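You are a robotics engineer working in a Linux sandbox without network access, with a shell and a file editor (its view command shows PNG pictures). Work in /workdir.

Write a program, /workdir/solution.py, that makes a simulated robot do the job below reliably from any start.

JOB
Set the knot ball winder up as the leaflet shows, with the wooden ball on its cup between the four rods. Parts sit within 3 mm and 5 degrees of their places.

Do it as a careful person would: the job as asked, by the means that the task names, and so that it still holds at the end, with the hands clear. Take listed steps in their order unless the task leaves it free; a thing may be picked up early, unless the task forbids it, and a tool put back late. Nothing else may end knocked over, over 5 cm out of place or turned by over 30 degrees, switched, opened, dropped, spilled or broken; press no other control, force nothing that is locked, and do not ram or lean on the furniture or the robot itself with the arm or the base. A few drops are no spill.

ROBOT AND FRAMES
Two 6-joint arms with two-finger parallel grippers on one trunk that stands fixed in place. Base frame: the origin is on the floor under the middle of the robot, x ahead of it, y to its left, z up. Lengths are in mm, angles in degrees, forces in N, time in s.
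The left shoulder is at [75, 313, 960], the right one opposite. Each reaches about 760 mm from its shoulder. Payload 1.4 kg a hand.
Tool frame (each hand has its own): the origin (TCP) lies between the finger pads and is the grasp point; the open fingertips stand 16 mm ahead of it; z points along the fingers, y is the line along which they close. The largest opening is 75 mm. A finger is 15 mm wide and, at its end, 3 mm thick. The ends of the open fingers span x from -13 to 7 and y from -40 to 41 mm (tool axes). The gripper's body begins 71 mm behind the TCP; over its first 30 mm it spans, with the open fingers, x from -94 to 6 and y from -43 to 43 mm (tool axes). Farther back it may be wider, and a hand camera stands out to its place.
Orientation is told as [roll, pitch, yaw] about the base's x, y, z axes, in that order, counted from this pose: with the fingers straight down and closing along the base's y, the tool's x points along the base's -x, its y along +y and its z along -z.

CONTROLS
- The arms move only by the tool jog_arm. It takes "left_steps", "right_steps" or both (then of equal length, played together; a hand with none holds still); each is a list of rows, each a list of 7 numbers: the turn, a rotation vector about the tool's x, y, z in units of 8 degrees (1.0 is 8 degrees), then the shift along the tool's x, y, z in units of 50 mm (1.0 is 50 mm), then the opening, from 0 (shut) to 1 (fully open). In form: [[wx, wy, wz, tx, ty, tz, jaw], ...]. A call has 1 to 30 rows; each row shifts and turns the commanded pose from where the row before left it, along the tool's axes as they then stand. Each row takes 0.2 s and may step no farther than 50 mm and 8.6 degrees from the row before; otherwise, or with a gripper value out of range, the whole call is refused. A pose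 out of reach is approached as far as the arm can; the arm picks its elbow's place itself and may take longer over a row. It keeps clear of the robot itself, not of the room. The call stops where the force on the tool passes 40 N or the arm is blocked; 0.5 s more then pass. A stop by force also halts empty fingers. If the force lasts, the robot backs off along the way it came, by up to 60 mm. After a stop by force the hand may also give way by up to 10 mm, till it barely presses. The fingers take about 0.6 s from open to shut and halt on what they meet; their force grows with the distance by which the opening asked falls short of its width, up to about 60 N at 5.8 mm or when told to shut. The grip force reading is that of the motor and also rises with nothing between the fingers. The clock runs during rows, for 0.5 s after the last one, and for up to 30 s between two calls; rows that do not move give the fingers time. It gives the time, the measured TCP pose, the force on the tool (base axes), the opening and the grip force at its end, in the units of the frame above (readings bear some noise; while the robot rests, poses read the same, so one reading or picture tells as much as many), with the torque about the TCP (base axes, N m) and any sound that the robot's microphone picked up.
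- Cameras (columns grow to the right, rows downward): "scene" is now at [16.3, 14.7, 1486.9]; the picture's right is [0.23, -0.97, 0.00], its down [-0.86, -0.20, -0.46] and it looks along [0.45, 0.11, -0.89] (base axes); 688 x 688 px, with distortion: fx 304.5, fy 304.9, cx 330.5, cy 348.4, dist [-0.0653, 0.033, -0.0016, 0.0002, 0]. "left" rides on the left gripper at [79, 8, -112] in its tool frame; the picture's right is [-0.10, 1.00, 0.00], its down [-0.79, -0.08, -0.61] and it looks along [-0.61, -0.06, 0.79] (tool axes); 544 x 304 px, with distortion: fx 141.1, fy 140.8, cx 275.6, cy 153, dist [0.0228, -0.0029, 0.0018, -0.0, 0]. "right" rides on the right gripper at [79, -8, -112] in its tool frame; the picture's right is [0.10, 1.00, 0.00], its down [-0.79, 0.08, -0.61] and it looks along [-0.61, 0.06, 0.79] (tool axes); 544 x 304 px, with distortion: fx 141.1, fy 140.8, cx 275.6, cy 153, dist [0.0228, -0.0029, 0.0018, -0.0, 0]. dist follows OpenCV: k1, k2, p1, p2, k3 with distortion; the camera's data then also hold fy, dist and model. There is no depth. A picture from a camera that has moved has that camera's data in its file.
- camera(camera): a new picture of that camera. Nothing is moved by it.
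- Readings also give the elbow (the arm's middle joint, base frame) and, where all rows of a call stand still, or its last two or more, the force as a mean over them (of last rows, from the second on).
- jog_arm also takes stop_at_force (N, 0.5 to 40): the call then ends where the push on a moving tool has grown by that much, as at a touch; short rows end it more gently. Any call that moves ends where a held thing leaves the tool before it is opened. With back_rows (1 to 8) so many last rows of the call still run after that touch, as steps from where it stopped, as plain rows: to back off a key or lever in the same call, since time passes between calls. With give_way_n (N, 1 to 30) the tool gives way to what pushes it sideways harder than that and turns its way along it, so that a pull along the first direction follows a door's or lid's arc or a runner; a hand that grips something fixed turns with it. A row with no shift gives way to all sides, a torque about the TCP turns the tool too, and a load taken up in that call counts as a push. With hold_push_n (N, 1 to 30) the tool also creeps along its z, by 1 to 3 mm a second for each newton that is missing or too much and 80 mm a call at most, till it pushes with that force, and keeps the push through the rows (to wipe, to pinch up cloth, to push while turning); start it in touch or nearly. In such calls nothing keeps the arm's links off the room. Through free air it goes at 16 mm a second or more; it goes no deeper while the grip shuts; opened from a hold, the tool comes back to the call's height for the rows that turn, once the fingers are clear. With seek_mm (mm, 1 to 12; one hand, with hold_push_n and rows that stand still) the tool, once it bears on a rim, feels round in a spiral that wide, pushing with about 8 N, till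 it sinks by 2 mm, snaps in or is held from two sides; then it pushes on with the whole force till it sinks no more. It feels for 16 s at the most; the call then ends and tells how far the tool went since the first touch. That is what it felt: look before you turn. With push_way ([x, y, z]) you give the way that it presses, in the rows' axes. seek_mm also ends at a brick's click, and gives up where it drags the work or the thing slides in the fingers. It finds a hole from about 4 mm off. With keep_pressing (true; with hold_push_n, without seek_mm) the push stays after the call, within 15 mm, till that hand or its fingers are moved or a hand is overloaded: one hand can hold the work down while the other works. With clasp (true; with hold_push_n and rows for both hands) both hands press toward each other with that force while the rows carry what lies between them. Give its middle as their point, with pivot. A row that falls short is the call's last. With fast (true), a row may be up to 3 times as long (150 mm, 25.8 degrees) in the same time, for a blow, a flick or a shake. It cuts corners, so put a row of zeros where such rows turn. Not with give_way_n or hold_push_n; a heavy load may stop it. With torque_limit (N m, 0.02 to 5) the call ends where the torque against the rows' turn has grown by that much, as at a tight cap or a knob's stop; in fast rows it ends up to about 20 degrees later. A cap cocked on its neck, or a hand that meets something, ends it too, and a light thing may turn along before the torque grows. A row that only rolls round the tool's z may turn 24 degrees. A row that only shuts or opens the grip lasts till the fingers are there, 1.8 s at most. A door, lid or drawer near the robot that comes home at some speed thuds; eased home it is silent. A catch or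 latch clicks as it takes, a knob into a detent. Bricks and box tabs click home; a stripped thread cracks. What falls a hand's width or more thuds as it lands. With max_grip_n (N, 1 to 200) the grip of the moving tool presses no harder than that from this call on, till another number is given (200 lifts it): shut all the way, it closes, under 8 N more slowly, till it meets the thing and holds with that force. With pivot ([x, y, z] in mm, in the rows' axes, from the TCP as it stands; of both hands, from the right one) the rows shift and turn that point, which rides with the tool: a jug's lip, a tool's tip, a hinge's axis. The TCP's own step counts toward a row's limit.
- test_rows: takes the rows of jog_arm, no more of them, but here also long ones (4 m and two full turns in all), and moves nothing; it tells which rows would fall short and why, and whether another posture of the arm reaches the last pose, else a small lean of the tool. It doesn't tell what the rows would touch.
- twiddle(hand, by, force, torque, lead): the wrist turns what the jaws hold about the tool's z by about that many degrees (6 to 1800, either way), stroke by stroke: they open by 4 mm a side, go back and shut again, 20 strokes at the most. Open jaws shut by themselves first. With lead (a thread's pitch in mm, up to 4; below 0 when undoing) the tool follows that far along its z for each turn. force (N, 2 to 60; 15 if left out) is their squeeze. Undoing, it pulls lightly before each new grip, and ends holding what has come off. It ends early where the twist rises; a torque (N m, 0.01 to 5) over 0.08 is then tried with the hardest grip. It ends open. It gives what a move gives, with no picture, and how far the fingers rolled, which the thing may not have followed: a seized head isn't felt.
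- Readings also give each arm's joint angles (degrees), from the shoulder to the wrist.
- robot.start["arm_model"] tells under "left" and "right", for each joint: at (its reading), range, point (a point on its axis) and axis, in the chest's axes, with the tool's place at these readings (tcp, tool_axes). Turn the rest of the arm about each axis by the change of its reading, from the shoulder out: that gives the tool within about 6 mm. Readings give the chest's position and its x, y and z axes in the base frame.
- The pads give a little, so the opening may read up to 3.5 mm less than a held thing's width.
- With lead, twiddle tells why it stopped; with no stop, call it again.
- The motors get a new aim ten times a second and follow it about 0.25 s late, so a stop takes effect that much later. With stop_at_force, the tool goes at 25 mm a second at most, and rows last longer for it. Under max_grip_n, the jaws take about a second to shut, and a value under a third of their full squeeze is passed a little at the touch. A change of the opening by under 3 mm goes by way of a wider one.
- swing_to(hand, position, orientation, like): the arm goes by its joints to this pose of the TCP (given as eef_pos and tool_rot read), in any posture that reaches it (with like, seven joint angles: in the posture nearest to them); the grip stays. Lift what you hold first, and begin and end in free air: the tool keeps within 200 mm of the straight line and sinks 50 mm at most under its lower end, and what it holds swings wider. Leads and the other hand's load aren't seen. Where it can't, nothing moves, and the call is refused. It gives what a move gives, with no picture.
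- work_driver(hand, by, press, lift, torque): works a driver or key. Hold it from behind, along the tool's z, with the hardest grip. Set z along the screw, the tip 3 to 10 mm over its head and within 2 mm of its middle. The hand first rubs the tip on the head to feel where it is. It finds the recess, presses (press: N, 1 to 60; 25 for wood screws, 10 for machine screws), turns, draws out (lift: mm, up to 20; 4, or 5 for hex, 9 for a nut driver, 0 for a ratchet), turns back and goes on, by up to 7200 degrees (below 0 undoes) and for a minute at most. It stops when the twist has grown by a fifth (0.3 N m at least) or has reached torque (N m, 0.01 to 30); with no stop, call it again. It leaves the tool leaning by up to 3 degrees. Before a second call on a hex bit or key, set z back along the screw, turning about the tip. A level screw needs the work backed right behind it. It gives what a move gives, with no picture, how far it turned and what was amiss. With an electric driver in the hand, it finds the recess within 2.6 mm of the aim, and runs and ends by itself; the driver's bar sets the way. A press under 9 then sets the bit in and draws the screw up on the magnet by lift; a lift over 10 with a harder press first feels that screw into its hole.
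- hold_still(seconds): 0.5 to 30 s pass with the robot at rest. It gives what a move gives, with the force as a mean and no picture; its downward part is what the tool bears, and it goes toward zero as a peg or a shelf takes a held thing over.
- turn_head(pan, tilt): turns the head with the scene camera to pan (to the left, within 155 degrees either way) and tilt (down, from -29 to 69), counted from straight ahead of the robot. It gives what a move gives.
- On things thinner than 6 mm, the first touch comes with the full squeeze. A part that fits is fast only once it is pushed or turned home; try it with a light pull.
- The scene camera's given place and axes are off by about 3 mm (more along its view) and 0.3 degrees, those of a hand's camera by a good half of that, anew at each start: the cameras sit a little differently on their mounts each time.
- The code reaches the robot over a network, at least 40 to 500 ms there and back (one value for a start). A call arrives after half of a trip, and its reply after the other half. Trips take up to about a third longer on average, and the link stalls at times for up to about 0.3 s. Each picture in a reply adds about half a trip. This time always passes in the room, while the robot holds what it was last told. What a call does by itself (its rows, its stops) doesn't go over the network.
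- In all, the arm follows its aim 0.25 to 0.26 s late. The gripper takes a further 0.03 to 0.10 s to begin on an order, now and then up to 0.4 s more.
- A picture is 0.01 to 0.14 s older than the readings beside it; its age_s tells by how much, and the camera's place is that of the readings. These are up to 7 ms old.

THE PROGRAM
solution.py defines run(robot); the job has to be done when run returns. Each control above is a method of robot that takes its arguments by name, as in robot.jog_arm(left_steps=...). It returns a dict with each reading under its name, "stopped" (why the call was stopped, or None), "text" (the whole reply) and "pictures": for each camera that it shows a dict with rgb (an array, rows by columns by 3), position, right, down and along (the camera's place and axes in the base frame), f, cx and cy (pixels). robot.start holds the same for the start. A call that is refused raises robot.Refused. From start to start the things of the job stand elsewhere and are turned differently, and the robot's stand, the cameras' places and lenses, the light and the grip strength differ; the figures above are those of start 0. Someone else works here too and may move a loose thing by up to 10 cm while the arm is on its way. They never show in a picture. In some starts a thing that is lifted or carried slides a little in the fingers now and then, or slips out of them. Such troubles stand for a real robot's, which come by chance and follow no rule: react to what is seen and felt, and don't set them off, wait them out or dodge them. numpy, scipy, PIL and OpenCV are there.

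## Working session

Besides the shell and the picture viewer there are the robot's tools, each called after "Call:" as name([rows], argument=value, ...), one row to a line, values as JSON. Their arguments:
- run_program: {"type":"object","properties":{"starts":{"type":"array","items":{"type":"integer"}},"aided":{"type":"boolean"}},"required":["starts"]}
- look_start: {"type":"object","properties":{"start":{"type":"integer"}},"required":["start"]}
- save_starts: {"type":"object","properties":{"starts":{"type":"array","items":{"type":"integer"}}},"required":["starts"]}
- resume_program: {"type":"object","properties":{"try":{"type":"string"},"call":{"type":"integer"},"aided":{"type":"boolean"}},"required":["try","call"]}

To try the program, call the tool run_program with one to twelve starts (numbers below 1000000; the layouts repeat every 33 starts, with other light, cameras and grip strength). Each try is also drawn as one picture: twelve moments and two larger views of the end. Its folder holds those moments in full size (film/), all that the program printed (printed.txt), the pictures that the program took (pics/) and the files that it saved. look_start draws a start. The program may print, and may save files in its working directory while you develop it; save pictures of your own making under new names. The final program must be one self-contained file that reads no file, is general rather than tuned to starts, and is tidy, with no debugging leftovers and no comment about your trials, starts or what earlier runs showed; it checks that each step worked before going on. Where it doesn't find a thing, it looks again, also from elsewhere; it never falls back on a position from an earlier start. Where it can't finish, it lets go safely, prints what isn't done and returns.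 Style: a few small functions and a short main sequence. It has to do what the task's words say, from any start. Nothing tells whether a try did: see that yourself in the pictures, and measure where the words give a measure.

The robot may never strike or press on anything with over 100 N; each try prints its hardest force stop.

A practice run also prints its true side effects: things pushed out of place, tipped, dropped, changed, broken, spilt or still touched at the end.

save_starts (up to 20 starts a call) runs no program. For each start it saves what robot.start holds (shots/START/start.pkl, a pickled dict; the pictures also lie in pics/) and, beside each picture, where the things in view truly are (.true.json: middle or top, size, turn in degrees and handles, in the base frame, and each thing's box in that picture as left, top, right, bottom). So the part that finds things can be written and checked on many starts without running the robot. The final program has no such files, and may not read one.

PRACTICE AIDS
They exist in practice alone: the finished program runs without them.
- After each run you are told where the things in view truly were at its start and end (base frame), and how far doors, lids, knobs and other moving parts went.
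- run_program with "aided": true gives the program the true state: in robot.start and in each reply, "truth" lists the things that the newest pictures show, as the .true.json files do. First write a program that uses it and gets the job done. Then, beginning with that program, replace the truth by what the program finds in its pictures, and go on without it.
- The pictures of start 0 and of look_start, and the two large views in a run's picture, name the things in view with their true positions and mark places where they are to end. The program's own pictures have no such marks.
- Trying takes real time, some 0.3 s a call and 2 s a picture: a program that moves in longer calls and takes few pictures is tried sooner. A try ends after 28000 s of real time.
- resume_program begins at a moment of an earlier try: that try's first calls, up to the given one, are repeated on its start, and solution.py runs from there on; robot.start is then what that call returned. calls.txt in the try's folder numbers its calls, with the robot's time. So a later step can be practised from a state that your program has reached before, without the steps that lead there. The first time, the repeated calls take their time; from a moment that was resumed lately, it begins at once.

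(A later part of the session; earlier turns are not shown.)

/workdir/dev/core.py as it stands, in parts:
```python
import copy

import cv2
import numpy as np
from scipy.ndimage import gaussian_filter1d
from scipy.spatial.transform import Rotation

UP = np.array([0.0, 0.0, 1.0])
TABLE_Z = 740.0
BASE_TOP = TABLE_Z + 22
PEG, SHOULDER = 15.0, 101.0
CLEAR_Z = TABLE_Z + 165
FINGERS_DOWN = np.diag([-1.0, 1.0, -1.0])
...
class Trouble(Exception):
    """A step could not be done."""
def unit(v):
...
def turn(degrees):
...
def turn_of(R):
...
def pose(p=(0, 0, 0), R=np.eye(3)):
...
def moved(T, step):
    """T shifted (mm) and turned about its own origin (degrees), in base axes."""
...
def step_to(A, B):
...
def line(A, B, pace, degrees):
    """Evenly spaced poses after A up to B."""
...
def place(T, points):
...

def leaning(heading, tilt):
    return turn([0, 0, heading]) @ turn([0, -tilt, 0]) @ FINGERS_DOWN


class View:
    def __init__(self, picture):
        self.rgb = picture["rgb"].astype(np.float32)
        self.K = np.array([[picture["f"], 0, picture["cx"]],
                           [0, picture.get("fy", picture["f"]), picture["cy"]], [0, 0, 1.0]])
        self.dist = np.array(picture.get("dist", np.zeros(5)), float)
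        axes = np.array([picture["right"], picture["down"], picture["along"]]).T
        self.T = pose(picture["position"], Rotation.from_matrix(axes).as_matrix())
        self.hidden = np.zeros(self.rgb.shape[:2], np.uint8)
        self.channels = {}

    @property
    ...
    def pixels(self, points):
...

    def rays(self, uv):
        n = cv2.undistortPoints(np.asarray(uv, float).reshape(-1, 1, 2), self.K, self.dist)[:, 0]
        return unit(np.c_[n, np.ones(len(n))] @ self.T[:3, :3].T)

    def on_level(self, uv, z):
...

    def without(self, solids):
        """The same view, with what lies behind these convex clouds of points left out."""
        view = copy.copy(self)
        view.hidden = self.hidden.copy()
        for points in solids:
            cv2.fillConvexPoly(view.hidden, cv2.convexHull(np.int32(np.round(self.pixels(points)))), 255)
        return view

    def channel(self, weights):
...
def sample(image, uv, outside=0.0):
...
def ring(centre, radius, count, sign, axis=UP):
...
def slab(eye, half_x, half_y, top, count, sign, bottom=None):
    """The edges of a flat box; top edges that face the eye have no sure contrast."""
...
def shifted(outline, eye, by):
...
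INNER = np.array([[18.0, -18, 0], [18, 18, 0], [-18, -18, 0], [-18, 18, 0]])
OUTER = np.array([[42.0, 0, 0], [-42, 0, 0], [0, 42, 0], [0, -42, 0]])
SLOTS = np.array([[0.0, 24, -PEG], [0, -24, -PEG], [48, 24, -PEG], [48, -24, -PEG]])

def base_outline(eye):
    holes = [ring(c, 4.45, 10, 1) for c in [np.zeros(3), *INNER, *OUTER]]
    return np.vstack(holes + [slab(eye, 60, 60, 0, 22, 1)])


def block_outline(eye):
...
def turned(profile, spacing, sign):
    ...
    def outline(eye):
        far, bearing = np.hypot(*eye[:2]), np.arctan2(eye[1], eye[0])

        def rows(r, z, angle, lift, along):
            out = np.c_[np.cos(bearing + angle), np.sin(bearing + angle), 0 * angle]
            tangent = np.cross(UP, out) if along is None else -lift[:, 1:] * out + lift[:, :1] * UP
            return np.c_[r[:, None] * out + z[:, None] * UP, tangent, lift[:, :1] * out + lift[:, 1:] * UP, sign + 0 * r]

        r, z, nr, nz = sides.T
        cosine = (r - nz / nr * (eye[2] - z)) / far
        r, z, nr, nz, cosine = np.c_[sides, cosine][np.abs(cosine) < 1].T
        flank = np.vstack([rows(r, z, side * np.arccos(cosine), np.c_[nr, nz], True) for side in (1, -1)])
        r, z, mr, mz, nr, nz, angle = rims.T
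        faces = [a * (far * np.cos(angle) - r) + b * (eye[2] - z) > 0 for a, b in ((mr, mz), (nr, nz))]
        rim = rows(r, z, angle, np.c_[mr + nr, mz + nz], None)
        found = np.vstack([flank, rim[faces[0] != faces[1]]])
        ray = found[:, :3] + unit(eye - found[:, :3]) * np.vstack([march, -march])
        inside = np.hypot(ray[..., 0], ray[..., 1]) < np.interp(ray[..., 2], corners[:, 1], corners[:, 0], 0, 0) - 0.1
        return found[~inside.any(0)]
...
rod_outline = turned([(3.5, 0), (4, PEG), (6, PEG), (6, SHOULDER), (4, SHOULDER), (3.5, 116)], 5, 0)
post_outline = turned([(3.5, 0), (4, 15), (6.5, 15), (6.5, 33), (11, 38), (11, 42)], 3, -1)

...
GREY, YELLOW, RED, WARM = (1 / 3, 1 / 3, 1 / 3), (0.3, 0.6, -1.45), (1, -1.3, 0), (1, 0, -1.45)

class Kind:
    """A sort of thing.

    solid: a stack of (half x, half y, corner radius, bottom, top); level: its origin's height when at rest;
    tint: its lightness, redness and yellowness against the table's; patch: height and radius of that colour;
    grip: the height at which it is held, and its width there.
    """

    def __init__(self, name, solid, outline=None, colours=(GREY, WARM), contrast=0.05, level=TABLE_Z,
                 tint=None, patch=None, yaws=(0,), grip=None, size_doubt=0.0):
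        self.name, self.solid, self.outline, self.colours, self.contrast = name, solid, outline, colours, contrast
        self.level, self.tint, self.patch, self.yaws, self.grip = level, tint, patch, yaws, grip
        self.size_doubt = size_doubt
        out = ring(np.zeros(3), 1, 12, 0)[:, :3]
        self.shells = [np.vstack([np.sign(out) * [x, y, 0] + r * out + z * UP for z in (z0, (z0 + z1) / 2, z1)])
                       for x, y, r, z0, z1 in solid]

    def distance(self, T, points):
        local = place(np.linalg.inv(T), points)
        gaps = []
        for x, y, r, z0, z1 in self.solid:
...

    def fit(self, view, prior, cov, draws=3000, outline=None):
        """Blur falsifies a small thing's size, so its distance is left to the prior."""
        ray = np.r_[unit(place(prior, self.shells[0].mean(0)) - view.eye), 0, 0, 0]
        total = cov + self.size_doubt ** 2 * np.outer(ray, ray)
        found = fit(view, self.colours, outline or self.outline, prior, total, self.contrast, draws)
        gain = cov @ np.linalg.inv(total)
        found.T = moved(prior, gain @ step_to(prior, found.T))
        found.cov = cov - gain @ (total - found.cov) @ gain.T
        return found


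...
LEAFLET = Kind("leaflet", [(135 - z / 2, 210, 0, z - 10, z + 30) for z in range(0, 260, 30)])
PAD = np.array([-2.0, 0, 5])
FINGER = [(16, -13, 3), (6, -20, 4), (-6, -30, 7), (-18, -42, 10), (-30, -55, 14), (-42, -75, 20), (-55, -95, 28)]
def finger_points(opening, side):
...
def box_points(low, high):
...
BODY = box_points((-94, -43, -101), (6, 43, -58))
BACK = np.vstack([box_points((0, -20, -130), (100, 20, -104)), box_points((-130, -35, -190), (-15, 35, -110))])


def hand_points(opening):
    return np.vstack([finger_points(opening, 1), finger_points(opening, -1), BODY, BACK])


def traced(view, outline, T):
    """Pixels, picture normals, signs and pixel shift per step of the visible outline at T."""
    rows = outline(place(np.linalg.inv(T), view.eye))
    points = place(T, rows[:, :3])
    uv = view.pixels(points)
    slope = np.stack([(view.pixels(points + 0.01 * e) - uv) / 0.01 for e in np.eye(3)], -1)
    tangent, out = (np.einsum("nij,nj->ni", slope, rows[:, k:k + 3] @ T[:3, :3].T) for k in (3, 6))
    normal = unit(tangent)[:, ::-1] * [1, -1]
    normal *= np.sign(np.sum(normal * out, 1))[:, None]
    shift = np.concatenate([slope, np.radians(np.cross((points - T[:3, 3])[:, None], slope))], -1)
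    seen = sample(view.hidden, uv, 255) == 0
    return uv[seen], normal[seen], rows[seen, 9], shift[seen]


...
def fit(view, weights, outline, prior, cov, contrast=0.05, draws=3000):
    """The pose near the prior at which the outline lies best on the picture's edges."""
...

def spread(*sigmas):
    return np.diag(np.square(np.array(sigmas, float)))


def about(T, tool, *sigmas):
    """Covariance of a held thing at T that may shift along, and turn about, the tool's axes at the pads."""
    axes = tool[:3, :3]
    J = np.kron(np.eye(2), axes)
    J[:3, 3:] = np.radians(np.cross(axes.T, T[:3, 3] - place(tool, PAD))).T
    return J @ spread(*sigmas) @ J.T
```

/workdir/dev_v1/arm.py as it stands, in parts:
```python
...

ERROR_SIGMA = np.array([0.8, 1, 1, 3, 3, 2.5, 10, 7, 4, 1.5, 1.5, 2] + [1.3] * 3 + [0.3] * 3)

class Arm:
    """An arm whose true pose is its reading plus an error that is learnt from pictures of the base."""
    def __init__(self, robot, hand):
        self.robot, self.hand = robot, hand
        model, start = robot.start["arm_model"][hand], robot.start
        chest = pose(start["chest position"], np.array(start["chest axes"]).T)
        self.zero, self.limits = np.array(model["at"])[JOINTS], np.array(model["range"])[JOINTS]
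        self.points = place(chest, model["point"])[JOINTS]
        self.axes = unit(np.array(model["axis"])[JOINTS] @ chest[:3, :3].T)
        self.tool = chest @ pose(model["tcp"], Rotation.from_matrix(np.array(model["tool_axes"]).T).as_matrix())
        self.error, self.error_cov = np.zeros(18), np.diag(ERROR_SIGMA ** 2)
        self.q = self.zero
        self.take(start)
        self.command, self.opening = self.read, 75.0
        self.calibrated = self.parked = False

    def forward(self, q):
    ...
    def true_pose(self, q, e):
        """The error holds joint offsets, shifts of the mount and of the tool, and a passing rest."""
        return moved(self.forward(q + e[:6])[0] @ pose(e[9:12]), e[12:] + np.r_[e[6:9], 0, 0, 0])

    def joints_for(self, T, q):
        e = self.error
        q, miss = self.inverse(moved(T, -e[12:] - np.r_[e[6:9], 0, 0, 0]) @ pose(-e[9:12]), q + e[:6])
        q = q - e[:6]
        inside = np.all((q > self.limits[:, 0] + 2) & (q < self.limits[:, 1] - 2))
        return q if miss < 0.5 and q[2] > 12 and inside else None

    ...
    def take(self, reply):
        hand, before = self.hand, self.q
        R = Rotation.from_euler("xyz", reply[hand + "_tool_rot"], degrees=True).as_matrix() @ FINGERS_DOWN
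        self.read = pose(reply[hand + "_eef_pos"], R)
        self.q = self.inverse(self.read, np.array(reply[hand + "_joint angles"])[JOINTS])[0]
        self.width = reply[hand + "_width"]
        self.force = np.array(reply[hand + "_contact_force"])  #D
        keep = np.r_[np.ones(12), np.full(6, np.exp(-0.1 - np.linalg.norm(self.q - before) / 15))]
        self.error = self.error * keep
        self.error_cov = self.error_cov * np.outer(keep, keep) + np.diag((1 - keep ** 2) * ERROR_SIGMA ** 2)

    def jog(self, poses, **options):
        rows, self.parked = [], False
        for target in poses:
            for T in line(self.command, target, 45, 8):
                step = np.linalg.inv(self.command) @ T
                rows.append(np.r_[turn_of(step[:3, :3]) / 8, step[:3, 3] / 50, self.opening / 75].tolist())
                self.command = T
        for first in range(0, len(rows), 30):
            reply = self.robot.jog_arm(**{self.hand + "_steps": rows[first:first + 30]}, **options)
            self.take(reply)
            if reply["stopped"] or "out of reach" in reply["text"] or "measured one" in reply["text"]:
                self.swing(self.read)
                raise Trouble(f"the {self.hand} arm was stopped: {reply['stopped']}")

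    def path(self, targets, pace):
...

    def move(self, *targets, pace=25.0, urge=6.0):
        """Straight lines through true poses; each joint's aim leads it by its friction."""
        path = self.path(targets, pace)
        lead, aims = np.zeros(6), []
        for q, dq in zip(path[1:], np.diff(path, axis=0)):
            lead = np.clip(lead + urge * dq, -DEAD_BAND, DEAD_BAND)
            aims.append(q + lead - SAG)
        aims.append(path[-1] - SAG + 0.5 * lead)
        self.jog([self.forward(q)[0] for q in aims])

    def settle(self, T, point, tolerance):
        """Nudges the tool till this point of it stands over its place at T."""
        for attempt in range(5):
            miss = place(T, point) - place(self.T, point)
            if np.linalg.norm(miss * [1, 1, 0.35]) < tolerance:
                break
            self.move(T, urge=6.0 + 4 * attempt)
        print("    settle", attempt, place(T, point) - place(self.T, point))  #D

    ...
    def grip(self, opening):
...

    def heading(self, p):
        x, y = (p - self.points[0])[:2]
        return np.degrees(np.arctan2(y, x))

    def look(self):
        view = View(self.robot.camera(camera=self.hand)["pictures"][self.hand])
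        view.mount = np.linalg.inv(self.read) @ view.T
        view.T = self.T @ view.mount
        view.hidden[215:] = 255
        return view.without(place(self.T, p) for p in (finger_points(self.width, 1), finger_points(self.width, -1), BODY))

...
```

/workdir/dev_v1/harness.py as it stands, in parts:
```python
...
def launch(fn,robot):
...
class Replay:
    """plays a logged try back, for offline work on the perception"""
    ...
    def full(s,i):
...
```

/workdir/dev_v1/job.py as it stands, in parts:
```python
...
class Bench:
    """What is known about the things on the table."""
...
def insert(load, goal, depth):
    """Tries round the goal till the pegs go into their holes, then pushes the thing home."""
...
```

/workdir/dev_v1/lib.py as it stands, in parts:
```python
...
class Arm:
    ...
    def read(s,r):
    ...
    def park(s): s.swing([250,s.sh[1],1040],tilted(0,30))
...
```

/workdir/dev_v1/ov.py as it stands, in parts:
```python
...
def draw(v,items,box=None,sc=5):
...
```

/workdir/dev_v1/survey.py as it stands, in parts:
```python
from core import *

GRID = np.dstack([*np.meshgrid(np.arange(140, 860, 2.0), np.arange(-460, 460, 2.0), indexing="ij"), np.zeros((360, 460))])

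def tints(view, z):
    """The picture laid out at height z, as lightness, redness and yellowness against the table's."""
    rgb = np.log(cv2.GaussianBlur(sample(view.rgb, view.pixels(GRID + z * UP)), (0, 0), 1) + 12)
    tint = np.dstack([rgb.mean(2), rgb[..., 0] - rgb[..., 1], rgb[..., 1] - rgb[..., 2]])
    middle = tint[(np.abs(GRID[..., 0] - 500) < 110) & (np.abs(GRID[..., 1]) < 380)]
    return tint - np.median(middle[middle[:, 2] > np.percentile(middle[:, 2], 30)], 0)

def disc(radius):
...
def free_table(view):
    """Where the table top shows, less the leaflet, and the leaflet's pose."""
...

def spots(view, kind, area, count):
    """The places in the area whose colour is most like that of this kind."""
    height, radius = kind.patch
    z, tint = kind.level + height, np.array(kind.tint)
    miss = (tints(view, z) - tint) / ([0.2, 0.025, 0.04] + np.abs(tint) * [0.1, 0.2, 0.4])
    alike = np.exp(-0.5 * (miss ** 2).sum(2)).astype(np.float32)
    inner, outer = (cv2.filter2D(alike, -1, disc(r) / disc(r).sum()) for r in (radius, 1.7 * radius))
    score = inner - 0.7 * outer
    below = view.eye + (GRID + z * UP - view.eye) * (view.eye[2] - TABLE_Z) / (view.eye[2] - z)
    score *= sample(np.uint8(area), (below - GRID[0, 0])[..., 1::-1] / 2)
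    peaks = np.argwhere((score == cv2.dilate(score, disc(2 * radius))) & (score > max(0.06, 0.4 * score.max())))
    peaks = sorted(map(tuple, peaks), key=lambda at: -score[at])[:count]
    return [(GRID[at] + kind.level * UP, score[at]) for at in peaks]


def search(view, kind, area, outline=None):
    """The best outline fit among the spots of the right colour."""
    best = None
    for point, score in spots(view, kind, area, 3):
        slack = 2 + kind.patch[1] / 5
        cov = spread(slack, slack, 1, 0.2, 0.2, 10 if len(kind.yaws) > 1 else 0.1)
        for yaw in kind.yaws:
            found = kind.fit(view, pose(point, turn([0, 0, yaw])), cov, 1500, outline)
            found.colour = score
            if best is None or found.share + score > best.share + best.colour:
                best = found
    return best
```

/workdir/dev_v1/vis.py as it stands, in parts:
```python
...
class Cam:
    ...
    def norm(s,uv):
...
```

```bash
cd /workdir; grep -n test_rows runs/004_start7/calls.txt | head -3; grep -n -i -A3 "test_rows\|would\|rows reach\|posture" runs/004_start7/printed.txt | cut -c1-400 | head -20; cat > dev/exp4.py <<'E'
from job import *
def rows_for(arm,poses):
    rows=[];c=arm.command
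    for T in poses:
        step=np.linalg.inv(c)@T;rows.append(np.r_[turn_of(step[:3,:3])/8,step[:3,3]/50,0.5].tolist());c=T
    return rows
def run(robot):
    b=Bench(robot)
    for a in b.arms:a.park()
    a=b.arms[1];n=0
    for tilt in (-15,10,25,40,55):
        for z in (790,860):
            s=''
            for h in (-45,0,45):
                for R in (190,220,250,280,310):
                    d=turn([0,0,20])[:,0]
                    T=pose(np.r_[(a.points[0]+R*d)[:2],z],leaning(20+h,tilt))
                    r=robot._r.test_rows(right_steps=rows_for(a,[moved(T,[0,0,905-z]),T]))
                    if n<1 or ('short' in r['text'] and n<3): print(repr(r['text'][:500]),list(r.keys()));n+=1
                    s+='B' if 'body' in r['text'] else 'x' if 'short' in r['text'] else '.'
                s+=' '
            print(tilt,z,s)
E
cat > solution.py <<'E'
import sys;sys.path.insert(0,'/workdir/dev')
import harness, exp4
def run(robot): harness.launch(exp4.run, robot)
E
```

```text
6:6 4.7 s test_rows
90:{'stopped': None, 'text': 'right hand would fall short: row 1 (row 1: joint 4 at its end (1 is at the shoulder); short by 331.0 mm and 0.0 degrees; no clear posture reaches the last pose from here)', 'right hand would fall short': 'row 1 (row 1: joint 4 at its end (1 is at the shoulder); short by 331.0 mm and 0.0 degrees; no clear posture reaches the last pose from here)', 'truth': [{'name': 'w
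91-{'stopped': None, 'text': 't: 5.8\nleft_eef_pos: [234.4, 493.1, 990.3]\nleft_tool_rot: [0.4, -0.2, 0.2]\nleft_contact_force: [-0.1, -0.8, -0.1]\nleft_mean force: [0.34, 0.02, 0.02]\nleft_ft_torque: [0.0, -0.01, 0.03]\nleft_width: 74.9\nleft_grasp_force: 0.0\nleft_joint angles: [-41.4, 3.8, 0.0, 98.3, 77.5, 90.2, -41.2]\nleft_elbow: [88.1, 325.0, 1223.2]\nright_eef_pos: [261.5, -440.1, 980.6]\nr
```

Call:
run_program(starts=[15], aided=true)

```text
start 15: the program ran to its end; ended at 49 s after 152 calls; force stops 0; side effects: none; picture: runs/019_start15/film.png
truly, at the start (base frame, mm): winding rod middle [311.0, 185.0, 805.0], turned -99.0 degrees; winding rod middle [304.0, 138.0, 805.0], turned -99.0 degrees; winding rod middle [264.0, 193.0, 805.0], turned -99.0 degrees; winding rod middle [256.0, 145.0, 805.0], turned -99.0 degrees; cup post middle [341.0, 337.0, 761.0], turned -91.0 degrees; wooden ball middle [292.0, -235.0, 759.0], turned -132.0 degrees; keeper plate middle [395.0, -52.0, 753.0], turned -121.0 degrees; rod block middle [260.0, 169.0, 751.0], turned -99.0 degrees; ball rest middle [355.0, -135.0, 746.0], turned -90.0 degrees; leaflet middle [614.0, -54.0, 873.0], turned -87.0 degrees
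truly, at the end (base frame, mm): winding rod middle [311.0, 185.0, 805.0], turned -99.0 degrees; winding rod middle [304.0, 138.0, 805.0], turned -99.0 degrees; winding rod middle [264.0, 193.0, 805.0], turned -99.0 degrees; winding rod middle [256.0, 145.0, 805.0], turned -99.0 degrees; cup post middle [341.0, 337.0, 761.0], turned -91.0 degrees; wooden ball middle [292.0, -235.0, 759.0], turned -132.0 degrees; keeper plate middle [395.0, -52.0, 753.0], turned -121.0 degrees; rod block middle [260.0, 169.0, 751.0], turned -99.0 degrees; ball rest middle [355.0, -135.0, 746.0], turned -90.0 degrees
real 30s cpu 0s
```

```bash
cd /workdir; cat runs/019_start15/out.txt | cut -c1-700
```

```text
'every row is in reach' ['stopped', 'text', 'every row is in reach', 'truth', 'pictures']
-15 790 ..... ..... ..... 
-15 860 ..... ..... ..... 
10 790 ..... ..... ..... 
10 860 ..... ..... ..... 
"right hand would fall short: row 2 (row 2: the arm would meet the robot's body; short by 13.0 mm and 0.0 degrees; no clear posture reaches the last pose from here; it does with the tool turned by [-4.0, 14.0, -4.0] degrees about the base axes)" ['stopped', 'text', 'right hand would fall short', 'truth', 'pictures']
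"right hand would fall short: row 2 (row 2: the arm would meet the robot's body; short by 13.0 mm and 0.0 degrees; no clear posture reaches the last pose from here; it does with the tool turned by [-4.0, 14.0, -4.0] degrees about the base axes)" ['stopped', 'text', 'right hand would fall short', 'truth', 'pictures']
25 790 BB... BBB.. ..... 
25 860 ..... B.... ..... 
40 790 BBB.. BBB.. B.... 
40 860 ..... BB... ..... 
55 790 BBB.. BBB.. B.... 
55 860 BBB.. BBB.. ..... 
```

```bash
cd /workdir; python3 - <<'E'
s=open('dev/core.py').read()
def rep(a,b):
    global s
    assert s.count(a)==1,(s.count(a),a)
    s=s.replace(a,b)
rep("[(3.5, 0), (4, 15), (6.5, 15), (6.5, 33), (11, 38), (11, 42)]","[(3.5, 0), (4, PEG), (6, PEG), (6, 33), (10.4, 38), (10.4, 42)]")
s=s[:s.index("\n\ndef about(")]
rep('''def leaning(heading, tilt):
    return turn([0, 0, heading]) @ turn([0, -tilt, 0]) @ FINGERS_DOWN
''','''def spread(*sigmas):
    return np.diag(np.square(np.array(sigmas, float)))


def spun(T, degrees):
    return moved(T, [0, 0, 0, 0, 0, degrees])


def bearing(v):
    return np.degrees(np.arctan2(v[1], v[0]))


def level(degrees):
    return turn([0, 0, degrees])[:, 0]


def leaning(heading, tilt):
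    """The tool's axes with the fingers tilted from straight down toward this heading."""
    return turn([0, 0, heading]) @ turn([0, -tilt, 0]) @ FINGERS_DOWN


def lean_of(T):
    heading = bearing(T[:3, 1]) - 90
    return heading, np.degrees(np.arctan2(T[:3, 2] @ level(heading), -T[2, 2]))


def lies(T):
    return T[2, 2] < 0.5
''')
i=s.rindex("\n\ndef spread(");s=s[:i]
rep('''        self.channels = {}
''','''        self.floor, self.channels = 0.0, {}
''')
rep('''    def without(self, solids):
        """The same view, with what lies behind these convex clouds of points left out."""
        view = copy.copy(self)
        view.hidden = self.hidden.copy()
        for points in solids:
            cv2.fillConvexPoly(view.hidden, cv2.convexHull(np.int32(np.round(self.pixels(points)))), 255)
        return view
''','''    def without(self, solids, floor=0.0):
        """The same view, less what lies behind these convex clouds of points or under this height."""
        view = copy.copy(self)
        view.hidden, view.floor = self.hidden.copy(), floor
        for points in solids:
            points = points[(points - self.eye) @ self.T[:3, 2] > 5]
            if len(points):
                cv2.fillConvexPoly(view.hidden, cv2.convexHull(np.int32(np.round(self.pixels(points)))), 255)
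        return view
''')
rep("    seen = sample(view.hidden, uv, 255) == 0\n","    seen = (sample(view.hidden, uv, 255) == 0) & (points[:, 2] > view.floor)\n")
rep("far, bearing = np.hypot(*eye[:2]), np.arctan2(eye[1], eye[0])","far, facing = np.hypot(*eye[:2]), np.arctan2(eye[1], eye[0])")
rep("np.cos(bearing + angle), np.sin(bearing + angle)","np.cos(facing + angle), np.sin(facing + angle)")
rep('''def base_outline(eye):
    holes = [ring(c, 4.45, 10, 1) for c in [np.zeros(3), *INNER, *OUTER]]
    return np.vstack(holes + [slab(eye, 60, 60, 0, 22, 1)])
''','''def base_outline(eye):
    holes = [ring(c, 4.45, 10, 1) for c in [np.zeros(3), *INNER, *OUTER] if eye[2] > 0.3 * np.hypot(*eye[:2])]
    return np.vstack(holes + [slab(eye, 60, 60, 0, 22, 1)])
''')
a=s.index('class Kind:');b=s.index('        out = ring(np.zeros(3), 1, 12, 0)')
s=s[:a]+'''class Kind:
    """A sort of thing.

    solid: a stack of (half x, half y, corner radius, bottom, top); rests: its poses on a surface;
    tint: its lightness, redness and yellowness against the table's; patch: height and radius of that colour;
    grip: the height at which it is held, and its width there.
    """

    def __init__(self, name, solid, outline=None, colours=(GREY, WARM), contrast=0.05, rests=(),
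                 tint=None, patch=None, grip=None, size_doubt=0.0):
        self.name, self.solid, self.outline, self.colours, self.contrast = name, solid, outline, colours, contrast
        self.rests, self.tint, self.patch, self.grip, self.size_doubt = rests, tint, patch, grip, size_doubt
'''+s[b:]
a=s.index('    def fit(self, view, prior, cov, draws');b=s.index('PAD = np.array')
s=s[:a]+'''    def fit(self, view, prior, cov, outline=None):
        """Blur falsifies a small thing's size, so its distance is left to the prior."""
        ray = np.r_[unit(place(prior, self.shells[0].mean(0)) - view.eye), 0, 0, 0]
        total = cov + self.size_doubt ** 2 * np.outer(ray, ray) + spread(0.25, 0.25, 0.25, 0.1, 0.1, 0.1)
        draws = int(np.clip(30 * np.trace(cov), 600, 20000))
        found = fit(view, self.colours, outline or self.outline, prior, total, self.contrast, draws)
        gain = cov @ np.linalg.inv(total)
        found.T = moved(prior, gain @ step_to(prior, found.T))
        found.cov = cov - gain @ (total - found.cov) @ gain.T
        return found


def resting(height, yaws=(0,), tilt=0):
    return [pose(height * UP, turn([0, 0, yaw]) @ turn([0, tilt, 0])) for yaw in yaws]


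SQUARE, ROUND = (0, 30, -30), range(0, 360, 30)
BASE = Kind("base", [(60, 60, 0, -22, 0)], base_outline, contrast=0.08, rests=resting(22, SQUARE),
            tint=(-0.63, 0.11, -0.08), patch=(0, 55))
BLOCK = Kind("rod block", [(66, 42, 0, -22, 0)], block_outline, contrast=0.04, rests=resting(22, ROUND),
             tint=(-0.42, 0.11, 0.04), patch=(0, 45))
REST = Kind("ball rest", [(25, 25, 0, 0, 12)], rest_outline, rests=resting(0, SQUARE),
            tint=(-0.42, 0.11, 0.06), patch=(12, 25))
ROD = Kind("rod", [(0, 0, 6, 0, 116)], rod_outline, contrast=0.04, grip=(90, 12), size_doubt=4)
POST = Kind("cup post", [(0, 0, 6, 0, 36), (0, 0, 11, 36, 42)], post_outline, (YELLOW, GREY),
            rests=resting(0) + resting(4, ROUND, 79), tint=(-0.5, 0.15, 0.6), patch=(29, 10), grip=(40, 22), size_doubt=8)
BALL = Kind("ball", [(0, 0, 19, -10, 10), (0, 0, 14, -19, 19)], ball_outline, contrast=0.04, rests=resting(19),
            tint=(-0.1, 0.06, 0.07), patch=(0, 18), grip=(1, 38), size_doubt=5)
KEEPER = Kind("keeper", [(28, 28, 0, 0, 8), (0, 0, 8, 8, 26)], keeper_outline, (RED, GREY), 0.06,
              rests=resting(0, SQUARE), tint=(-0.7, 0.78, -0.15), patch=(8, 26), grip=(24, 16), size_doubt=2)
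LEAFLET = Kind("leaflet", [(135 - z / 2, 210, 0, z - 10, z + 30) for z in range(0, 260, 30)])
'''+s[b:]
rep('PAD = np.array([-2.0, 0, 5])','PAD, LENS = np.array([-2.0, 0, 5]), np.array([79.0, 0, -112])')
rep('''BACK = np.vstack([box_points((0, -20, -130), (100, 20, -104)), box_points((-130, -35, -190), (-15, 35, -110))])


def hand_points(opening):
    return np.vstack([finger_points(opening, 1), finger_points(opening, -1), BODY, BACK])
''','''CAMERA, WRIST = box_points((0, -20, -130), (100, 20, -104)), box_points((-130, -35, -190), (-15, 35, -110))


def hand_parts(opening):
    return [finger_points(opening, 1), finger_points(opening, -1), BODY, CAMERA, WRIST]


@functools.lru_cache
def hand_points(opening):
    return np.vstack(hand_parts(opening))
''')
rep("import copy\n","import copy\nimport functools\n")
rep("from scipy.spatial.transform","from scipy.spatial import cKDTree\nfrom scipy.spatial.transform")
open('dev/core.py','w').write(s)

s=open('dev/arm.py').read()
rep("[1.3] * 3 + [0.3] * 3)","[1.3] * 3 + [0.3] * 3 + [0] * 6)")
rep("self.error, self.error_cov = np.zeros(18), np.diag(ERROR_SIGMA ** 2)","self.error, self.error_cov = np.zeros(24), np.diag(ERROR_SIGMA ** 2)")
rep('''"""The error holds joint offsets, shifts of the mount and of the tool, and a passing rest."""
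        return moved(self.forward(q + e[:6])[0] @ pose(e[9:12]), e[12:] + np.r_''','''"""The error holds joint offsets, shifts of mount and tool, a passing rest and a held thing's slide."""
        return moved(self.forward(q + e[:6])[0] @ pose(e[9:12]), e[12:18] + np.r_''')
rep("moved(T, -e[12:] - np.r_","moved(T, -e[12:18] - np.r_")
rep("np.linalg.norm(self.q - before) / 15))]","np.linalg.norm(self.q - before) / 15)), np.ones(6)]")
rep('''    def jog(self, poses, **options):
        rows, self.parked = [], False
        for target in poses:
            for T in line(self.command, target, 45, 8):
                step = np.linalg.inv(self.command) @ T
                rows.append(np.r_[turn_of(step[:3, :3]) / 8, step[:3, 3] / 50, self.opening / 75].tolist())
                self.command = T
        for first in range(0, len(rows), 30):
            reply = self.robot.jog_arm(**{self.hand + "_steps": rows[first:first + 30]}, **options)
''','''    def rows(self, poses):
        steps = [np.linalg.inv(A) @ B for A, B in zip([self.command, *poses], poses)]
        return [np.r_[turn_of(step[:3, :3]) / 8, step[:3, 3] / 50, self.opening / 75].tolist() for step in steps]

    def jog(self, targets):
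        poses = [T for A, B in zip([self.command, *targets], targets) for T in line(A, B, 45, 8)]
        rows = self.rows(poses)
        self.command, self.parked = poses[-1], False
        for first in range(0, len(rows), 30):
            reply = self.robot.jog_arm(**{self.hand + "_steps": rows[first:first + 30]})
''')
rep('''    def move(self, *targets''','''    def reaches(self, T, top):
        """Whether the arm can come down from this height to this pose, with some to spare."""
        above, out = moved(T, [0, 0, max(top - T[2, 3], 0)]), 12 * level(self.heading(T[:3, 3]))
        try:
            self.path([moved(above, out), moved(T, out)], 80)
        except Trouble:
            return False
        near = self.path_end(moved(T, -out))
        return "short" not in self.robot.test_rows(**{self.hand + "_steps": self.rows(near)})["text"]

    def move(self, *targets''')
rep('''        try:
            self.path([moved(above, out), moved(T, out)], 80)
        except Trouble:
            return False
        near = self.path_end(moved(T, -out))
        return "short" not in self.robot.test_rows(**{self.hand + "_steps": self.rows(near)})["text"]
''','''        try:
            path = self.path([moved(above, out), moved(T, out), moved(T, -out - 5 * UP)], 80)
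        except Trouble:
            return False
        rows = self.rows([self.forward(q)[0] for q in path[:0:-3][::-1]])
        return "short" not in self.robot.test_rows(**{self.hand + "_steps": rows})["text"]
''')
rep("        for attempt in range(5):\n","        for attempt in range(4):\n")
rep('''    def heading(self, p):
        x, y = (p - self.points[0])[:2]
        return np.degrees(np.arctan2(y, x))
''','''    def heading(self, p):
        return bearing(p - self.points[0])

    def span(self, p):
        return np.hypot(*(p - self.points[0])[:2])

    def solids(self):
        return [place(self.T, part) for part in hand_parts(self.width)]
''')
a=s.index("        view.hidden[215:] = 255")
s=s[:a]+'''        view.hidden[215:, 180:372] = 255
        return view.without(self.solids()[:3])

    def observe(self, view, kind, where, least):
        """Corrects the error from a picture; where(error) is the pose at which the thing would show in it."""
        prior = where(self.error)
        H = np.array([step_to(prior, where(self.error + 0.01 * e)) / 0.01 for e in np.eye(24)]).T
        cov = H @ self.error_cov @ H.T
        found = kind.fit(view, prior, cov)
        good = found.share > least and found.count * found.share > 20 * least
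        dbg.observed(self, view, kind, prior, found, good)  #D
        if good:
            gain = self.error_cov @ H.T @ np.linalg.inv(cov)
            for _ in range(3):
                self.error = self.error + gain @ step_to(where(self.error), found.T)
            self.error_cov = self.error_cov - gain @ (cov - found.cov) @ gain.T
        return good
'''
s=s.replace("from core import *\n","from core import *\nimport dbg  #D\n")
open('dev/arm.py','w').write(s)

s=open('dev/survey.py').read()
rep('''    rgb = np.log(cv2.GaussianBlur(sample(view.rgb, view.pixels(GRID + z * UP)), (0, 0), 1) + 12)
    tint = np.dstack([rgb.mean(2), rgb[..., 0] - rgb[..., 1], rgb[..., 1] - rgb[..., 2]])
    middle = tint[(np.abs(GRID[..., 0] - 500) < 110) & (np.abs(GRID[..., 1]) < 380)]
''','''    uv = view.pixels(GRID + z * UP)
    rgb = np.log(cv2.GaussianBlur(sample(view.rgb, uv), (0, 0), 1) + 12)
    tint = np.dstack([rgb.mean(2), rgb[..., 0] - rgb[..., 1], rgb[..., 1] - rgb[..., 2]])
    middle = tint[(np.abs(GRID[..., :2] - [500, 0]) < [110, 440]).all(2) & (sample(view.hidden, uv, 255) == 0)]
    if len(middle) < 100:
        return 0 * tint
''')
a=s.index('def spots')
s=s[:a]+'''def spots(view, kind, area, count):
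    """The places in the area whose colour is most like that of this kind, and how much."""
    height, radius = kind.patch
    z, tint = TABLE_Z + place(kind.rests[0], height * UP)[2], np.array(kind.tint)
    miss = (tints(view, z) - tint) / ([0.2, 0.025, 0.04] + np.abs(tint) * [0.1, 0.2, 0.4])
    alike = np.exp(-0.5 * (miss ** 2).sum(2)).astype(np.float32)
    inner, outer = (cv2.filter2D(alike, -1, disc(r) / disc(r).sum()) for r in (radius, 1.7 * radius))
    score = inner - 0.7 * outer
    score *= sample(np.uint8(area), (view.on_level(GRID + z * UP, TABLE_Z) - GRID[0, 0])[..., 1::-1] / 2)
    peaks = np.argwhere((score == cv2.dilate(score, disc(2 * radius))) & (score > max(0.06, 0.4 * score.max())))
    peaks = sorted(map(tuple, peaks), key=lambda at: -score[at])[:count]
    return [(GRID[at] + z * UP, score[at]) for at in peaks]


def settled(T, found):
    """The found pose with the tilt of T."""
    return moved(T, step_to(T, found) * [1, 1, 1, 0, 0, 1])


def search(view, kind, area, surface, outline=None):
    """The best outline fit among the spots of the right colour; surface(point) is the height under a point."""
    fits, slack = [], 3 + kind.patch[1] / 5
    for point, colour in spots(view, kind, area, 3):
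        for rest in kind.rests:
            patch = place(rest, kind.patch[0] * UP)
            floor = surface(view.on_level(point, BASE_TOP + patch[2]))
            prior = moved(rest, view.on_level(point, floor + patch[2]) - patch)
            found = kind.fit(view, prior, spread(slack, slack, 0.5, 0.2, 0.2, 10), outline)
            found.T, found.colour = settled(prior, found.T), colour
            fits.append(found)
    return max(fits, key=lambda found: found.share + found.colour, default=None)
'''
open('dev/survey.py','w').write(s)
s=open('dev/core.py').read()
a=s.index("    def rays(self");b=s.index("    def without(")
s=s[:a]+'''    def on_level(self, points, z):
        """Where the lines of sight through these points meet this height."""
        return self.eye + (points - self.eye) * (z - self.eye[2]) / (points[..., 2:] - self.eye[2])

'''+s[b:]
open('dev/core.py','w').write(s)
E
cat > dev/job.py <<'E'
from core import *
from arm import *
from survey import *
import dbg  #D

WALLS = 465.0
STEPS = [(POST, -PEG * UP), (BALL, 44 * UP), *[(ROD, hole - PEG * UP) for hole in INNER], (KEEPER, (SHOULDER - PEG) * UP)]
FIRST_LOOK, NEXT_LOOK = np.array([3, 2, 3, 3, 4, 1.5]), np.array([0.4, 0.3, 0.4, 0.3, 0.5, 0.2])


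class Bench:
    """What is known about the things on the table."""

    def __init__(self, robot):
        self.robot = robot
        self.arms = [Arm(robot, "left"), Arm(robot, "right")]
        self.base = self.table = self.load = None
        self.loose, self.placed, self.stock = {}, {}, list(range(4))

    def other(self, arm):
        return self.arms[arm is self.arms[0]]

    def rods(self):
        return [self.loose[BLOCK] @ pose(SLOTS[i]) for i in self.stock if BLOCK in self.loose]

    def things(self):
        return [*self.loose.items(), *[(ROD, T) for T in self.rods()], *self.placed.values()]

    def outline(self, kind):
        def stocked(eye):
            slots = [shifted(standing_rod_outline, eye, slot) if i in self.stock else ring(slot * [1, 1, 0], 4.45, 10, 1)
                     for i, slot in enumerate(SLOTS)]
            return np.vstack([block_outline(eye), *slots])
        return stocked if kind is BLOCK else kind.outline

    def room(self, points, but=None):
        """The least gap between the points and everything but the thing at this pose."""
        gaps = [kind.distance(T, points) for kind, T in [(BASE, self.base), *self.things()]
                if but is None or np.linalg.norm((T - but)[:3, 3]) > 0.1]
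        return min(*gaps, WALLS - np.abs(points[..., 1]).max())

    def surface(self, point):
        slabs = [(BASE, self.base), (BLOCK, self.loose.get(BLOCK))]
        under = np.r_[point[:2], BASE_TOP - 10]
        return BASE_TOP if any(T is not None and kind.distance(T, under) < 0 for kind, T in slabs) else TABLE_Z

    def search(self, view, kind, least):
        area = self.table.copy()
        for slab_kind, T in [(BASE, self.base), (BLOCK, self.loose.get(BLOCK))]:
            if T is not None and slab_kind is not kind and kind.grip is None:
                area &= (np.abs(place(np.linalg.inv(T), GRID)[..., :2]) > slab_kind.solid[0][:2]).any(2)
        found = search(view, kind, area, self.surface if kind.grip else lambda _: TABLE_Z, self.outline(kind))
        dbg.seen(self, view, kind, found)  #D
        return found.T if found and found.share > least else None


def survey(bench):
    """Finds the base and the loose things with the scene camera."""
    park(bench)
    view = View(bench.robot.camera(camera="scene")["pictures"]["scene"])
    bench.table, leaflet = free_table(view)
    bench.loose = {} if leaflet is None else {LEAFLET: leaflet}
    if bench.base is None:
        bench.base = bench.search(view, BASE, 0.3)
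        if bench.base is None:
            raise Trouble("the base isn't to be seen")
        bench.base[2, 3] = BASE_TOP
    done = [kind for kind, _ in bench.placed.values()]
    for kind in (BLOCK, KEEPER, POST, REST, BALL):
        T = None if kind in done else bench.search(view, kind, 0.25)
        if T is not None:
            bench.loose[kind] = T


def park(bench):
    for arm in sorted(bench.arms, key=lambda arm: arm is not bench.watcher):
        arm.park()


def solids(things):
    return [place(T, shell) for kind, T in things if kind is not LEAFLET for shell in kind.shells]


def look(bench, arm):
    """A picture from the hand, with the arm's error corrected from the base in it."""
    view = arm.look().without(bench.other(arm).solids())
    held = [(bench.load.kind, bench.load.T)] if bench.load else []
    view.good = arm.observe(view.without(solids(held + bench.things())), BASE,
                            lambda e: view.T @ np.linalg.inv(arm.true_pose(arm.q, e) @ view.mount) @ bench.base, 0.5)
    view.T = arm.T @ view.mount
    return view


def toward(bench, view, kind, T):
    """The view, less what stands in front of the thing at T or holds its foot."""
    def distance(kind, P):
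        return np.hypot(*(P[:3, 3] - view.eye)[:2]) - 30 * (kind is KEEPER and P[2, 3] > BASE_TOP)
    nearer = [thing for thing in bench.things() if distance(*thing) < distance(kind, T) - 5]
    return view.without(solids(nearer), bench.surface(T[:3, 3]) - 2 * lies(T))


def vantage(arm, point, aside=0, tilt=25, out=0):
    """A tool pose high over this point, or as near to that as the arm reaches."""
    heading = arm.heading(point)
    out += np.clip(arm.span(point), 250, 500) - arm.span(point)
    return pose(np.r_[(point + out * level(heading))[:2], CLEAR_Z + 10], leaning(heading + aside, tilt))


def calibrate(bench, arm):
    """Looks at the base from several sides till the arm's error is known."""
    good = 0
    for aside, tilt, out in [(0, 25, 0), (20, 35, 20), (-20, 22, 20), (0, 30, -30), (10, 20, 0)]:
        arm.move(vantage(arm, bench.base[:3, 3], aside, tilt, out), pace=40)
        good += look(bench, arm).good
        if good == 3:
            arm.calibrated = True
            return
    raise Trouble(f"the {arm.hand} camera doesn't find the base")


def look_closer(bench, kind):
    """Looks for a thing with the hands' cameras: where it seemed to be, then all over the table."""
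    points = [bench.base[:3, 3] + [x, y, 0] for x in (-30, 130) for y in (0, 220, -220)]
    if kind in bench.loose:
        points.insert(0, bench.loose.pop(kind)[:3, 3])
    for point in points:
        arm = min(bench.arms, key=lambda arm: arm.span(point))
        bench.other(arm).park()
        arm.move(vantage(arm, point), pace=40)
        T = bench.search(look(bench, arm), kind, 0.5)
        if T is not None:
            bench.loose[kind] = T
            return
    raise Trouble(f"the {kind.name} isn't to be seen")


def grasp(kind, T, R):
    """The tool's pose on the thing, with the fingertips clear of what the thing rests on."""
    tool = pose(place(T, kind.grip[0] * UP) - R @ PAD, R)
    gap = place(tool, finger_points(0, 1))[:, 2].min() - place(T, np.vstack(kind.shells))[:, 2].min()
    return moved(tool, [0, 0, max(0, 2 - gap)])


def grasps(kind, T):
    if lies(T):
        leans = [(bearing(T[:3, 2]) + flip, tilt) for flip in (0, 180) for tilt in range(-27, 50, 3)]
    else:
        leans = [(bearing(T[:3, 0]) + spin, tilt) for spin in range(0, 360, 10) for tilt in range(10, 56, 5)]
    return [grasp(kind, T, leaning(*lean)) for lean in leans]


def strain(bench, arm, tool, opening, but=None, margin=12):
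    """How awkward or tight a tool pose is; infinite where it won't do."""
    (heading, tilt), span = lean_of(tool), arm.span(tool[:3, 3])
    aside = (heading - arm.heading(tool[:3, 3]) + 180) % 360 - 180
    if abs(aside) > (120 if tilt < 0 else 90) or span > 500 + 4.2 * max(tilt, 0) or not -30 < tilt < 85:
        return np.inf
    points = place(tool, hand_points(opening))
    room = bench.room(points, but)
    if room < margin - 14 or points[:, 2].min() < TABLE_Z:
        return np.inf
    return (aside / 35) ** 2 + ((tilt - 25) / 17) ** 2 + (span / 420) ** 2 + (max(0, margin - room) / 4) ** 2


def remembered(function):
    """A function of an arm and a tool pose that is worked out once for each."""
    known = {}

    def answer(arm, tool):
        key = arm, np.int32(np.round(tool[:3] * [30, 30, 30, 0.7])).tobytes()
        if key not in known:
            known[key] = function(arm, tool)
        return known[key]
    return answer


def plan(bench, kind, starts, goals):
    """The arm, start, tool pose there and goal that leave most room; None where no hand can do it."""
    at_goal = remembered(lambda arm, tool: strain(bench, arm, tool, kind.grip[1] + 10, starts[0] if len(starts) == 1 else None))
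    reaches = remembered(lambda arm, tool: arm.reaches(tool, max(CLEAR_Z, tool[2, 3] + (125 if kind is ROD else 40))))
    options = []
    for arm in bench.arms:
        for start in starts:
            for tool in grasps(kind, start):
                cost = strain(bench, arm, tool, kind.grip[1] + 20, start)
                if cost < np.inf:
                    ends = np.array(goals) @ np.linalg.inv(start) @ tool
                    options += [(cost + at_goal(arm, end), arm, start, tool, goal, end) for goal, end in zip(goals, ends)]
    for cost, arm, start, tool, goal, end in sorted(options, key=lambda option: option[0]):
        if cost < np.inf and reaches(arm, tool) and reaches(arm, end):
            dbg.planned(kind, cost, arm, tool, end)  #D
            return arm, start, tool, goal
    return None


def locate(bench, arm, kind, cov):
    """Corrects the place of a loose thing from a hand picture; gives the covariance that is left."""
    view, T = look(bench, arm), bench.loose[kind]
    view = view if kind is BLOCK else toward(bench, view, kind, T).without([])
    found = kind.fit(view, T, cov + spread(1.5, 1.5, 0.5, 0.2, 0.2, 1), bench.outline(kind))
    dbg.located(bench, view, kind, T, found)  #D
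    if found.share < 0.35:
        raise Trouble(f"the {kind.name} isn't where it was")
    bench.loose[kind] = settled(T, found.T)
    return found.cov


class Load:
    """A thing in a hand. Its slide in the fingers is a part of the arm's error."""

    def __init__(self, bench, arm, kind, T):
        self.bench, self.arm, self.kind = bench, arm, kind
        self.gripped = pose(-PAD) @ np.linalg.inv(arm.T) @ T
        arm.error[18:] = arm.error_cov[18:] = arm.error_cov[:, 18:] = 0

    def held(self, e):
        return moved(pose(PAD), e[18:]) @ self.gripped

    @property
    def T(self):
        return self.arm.T @ self.held(self.arm.error)

    def tool(self, T):
        return T @ np.linalg.inv(self.held(self.arm.error))

    def in_hand(self):
        return self.arm.width > 5

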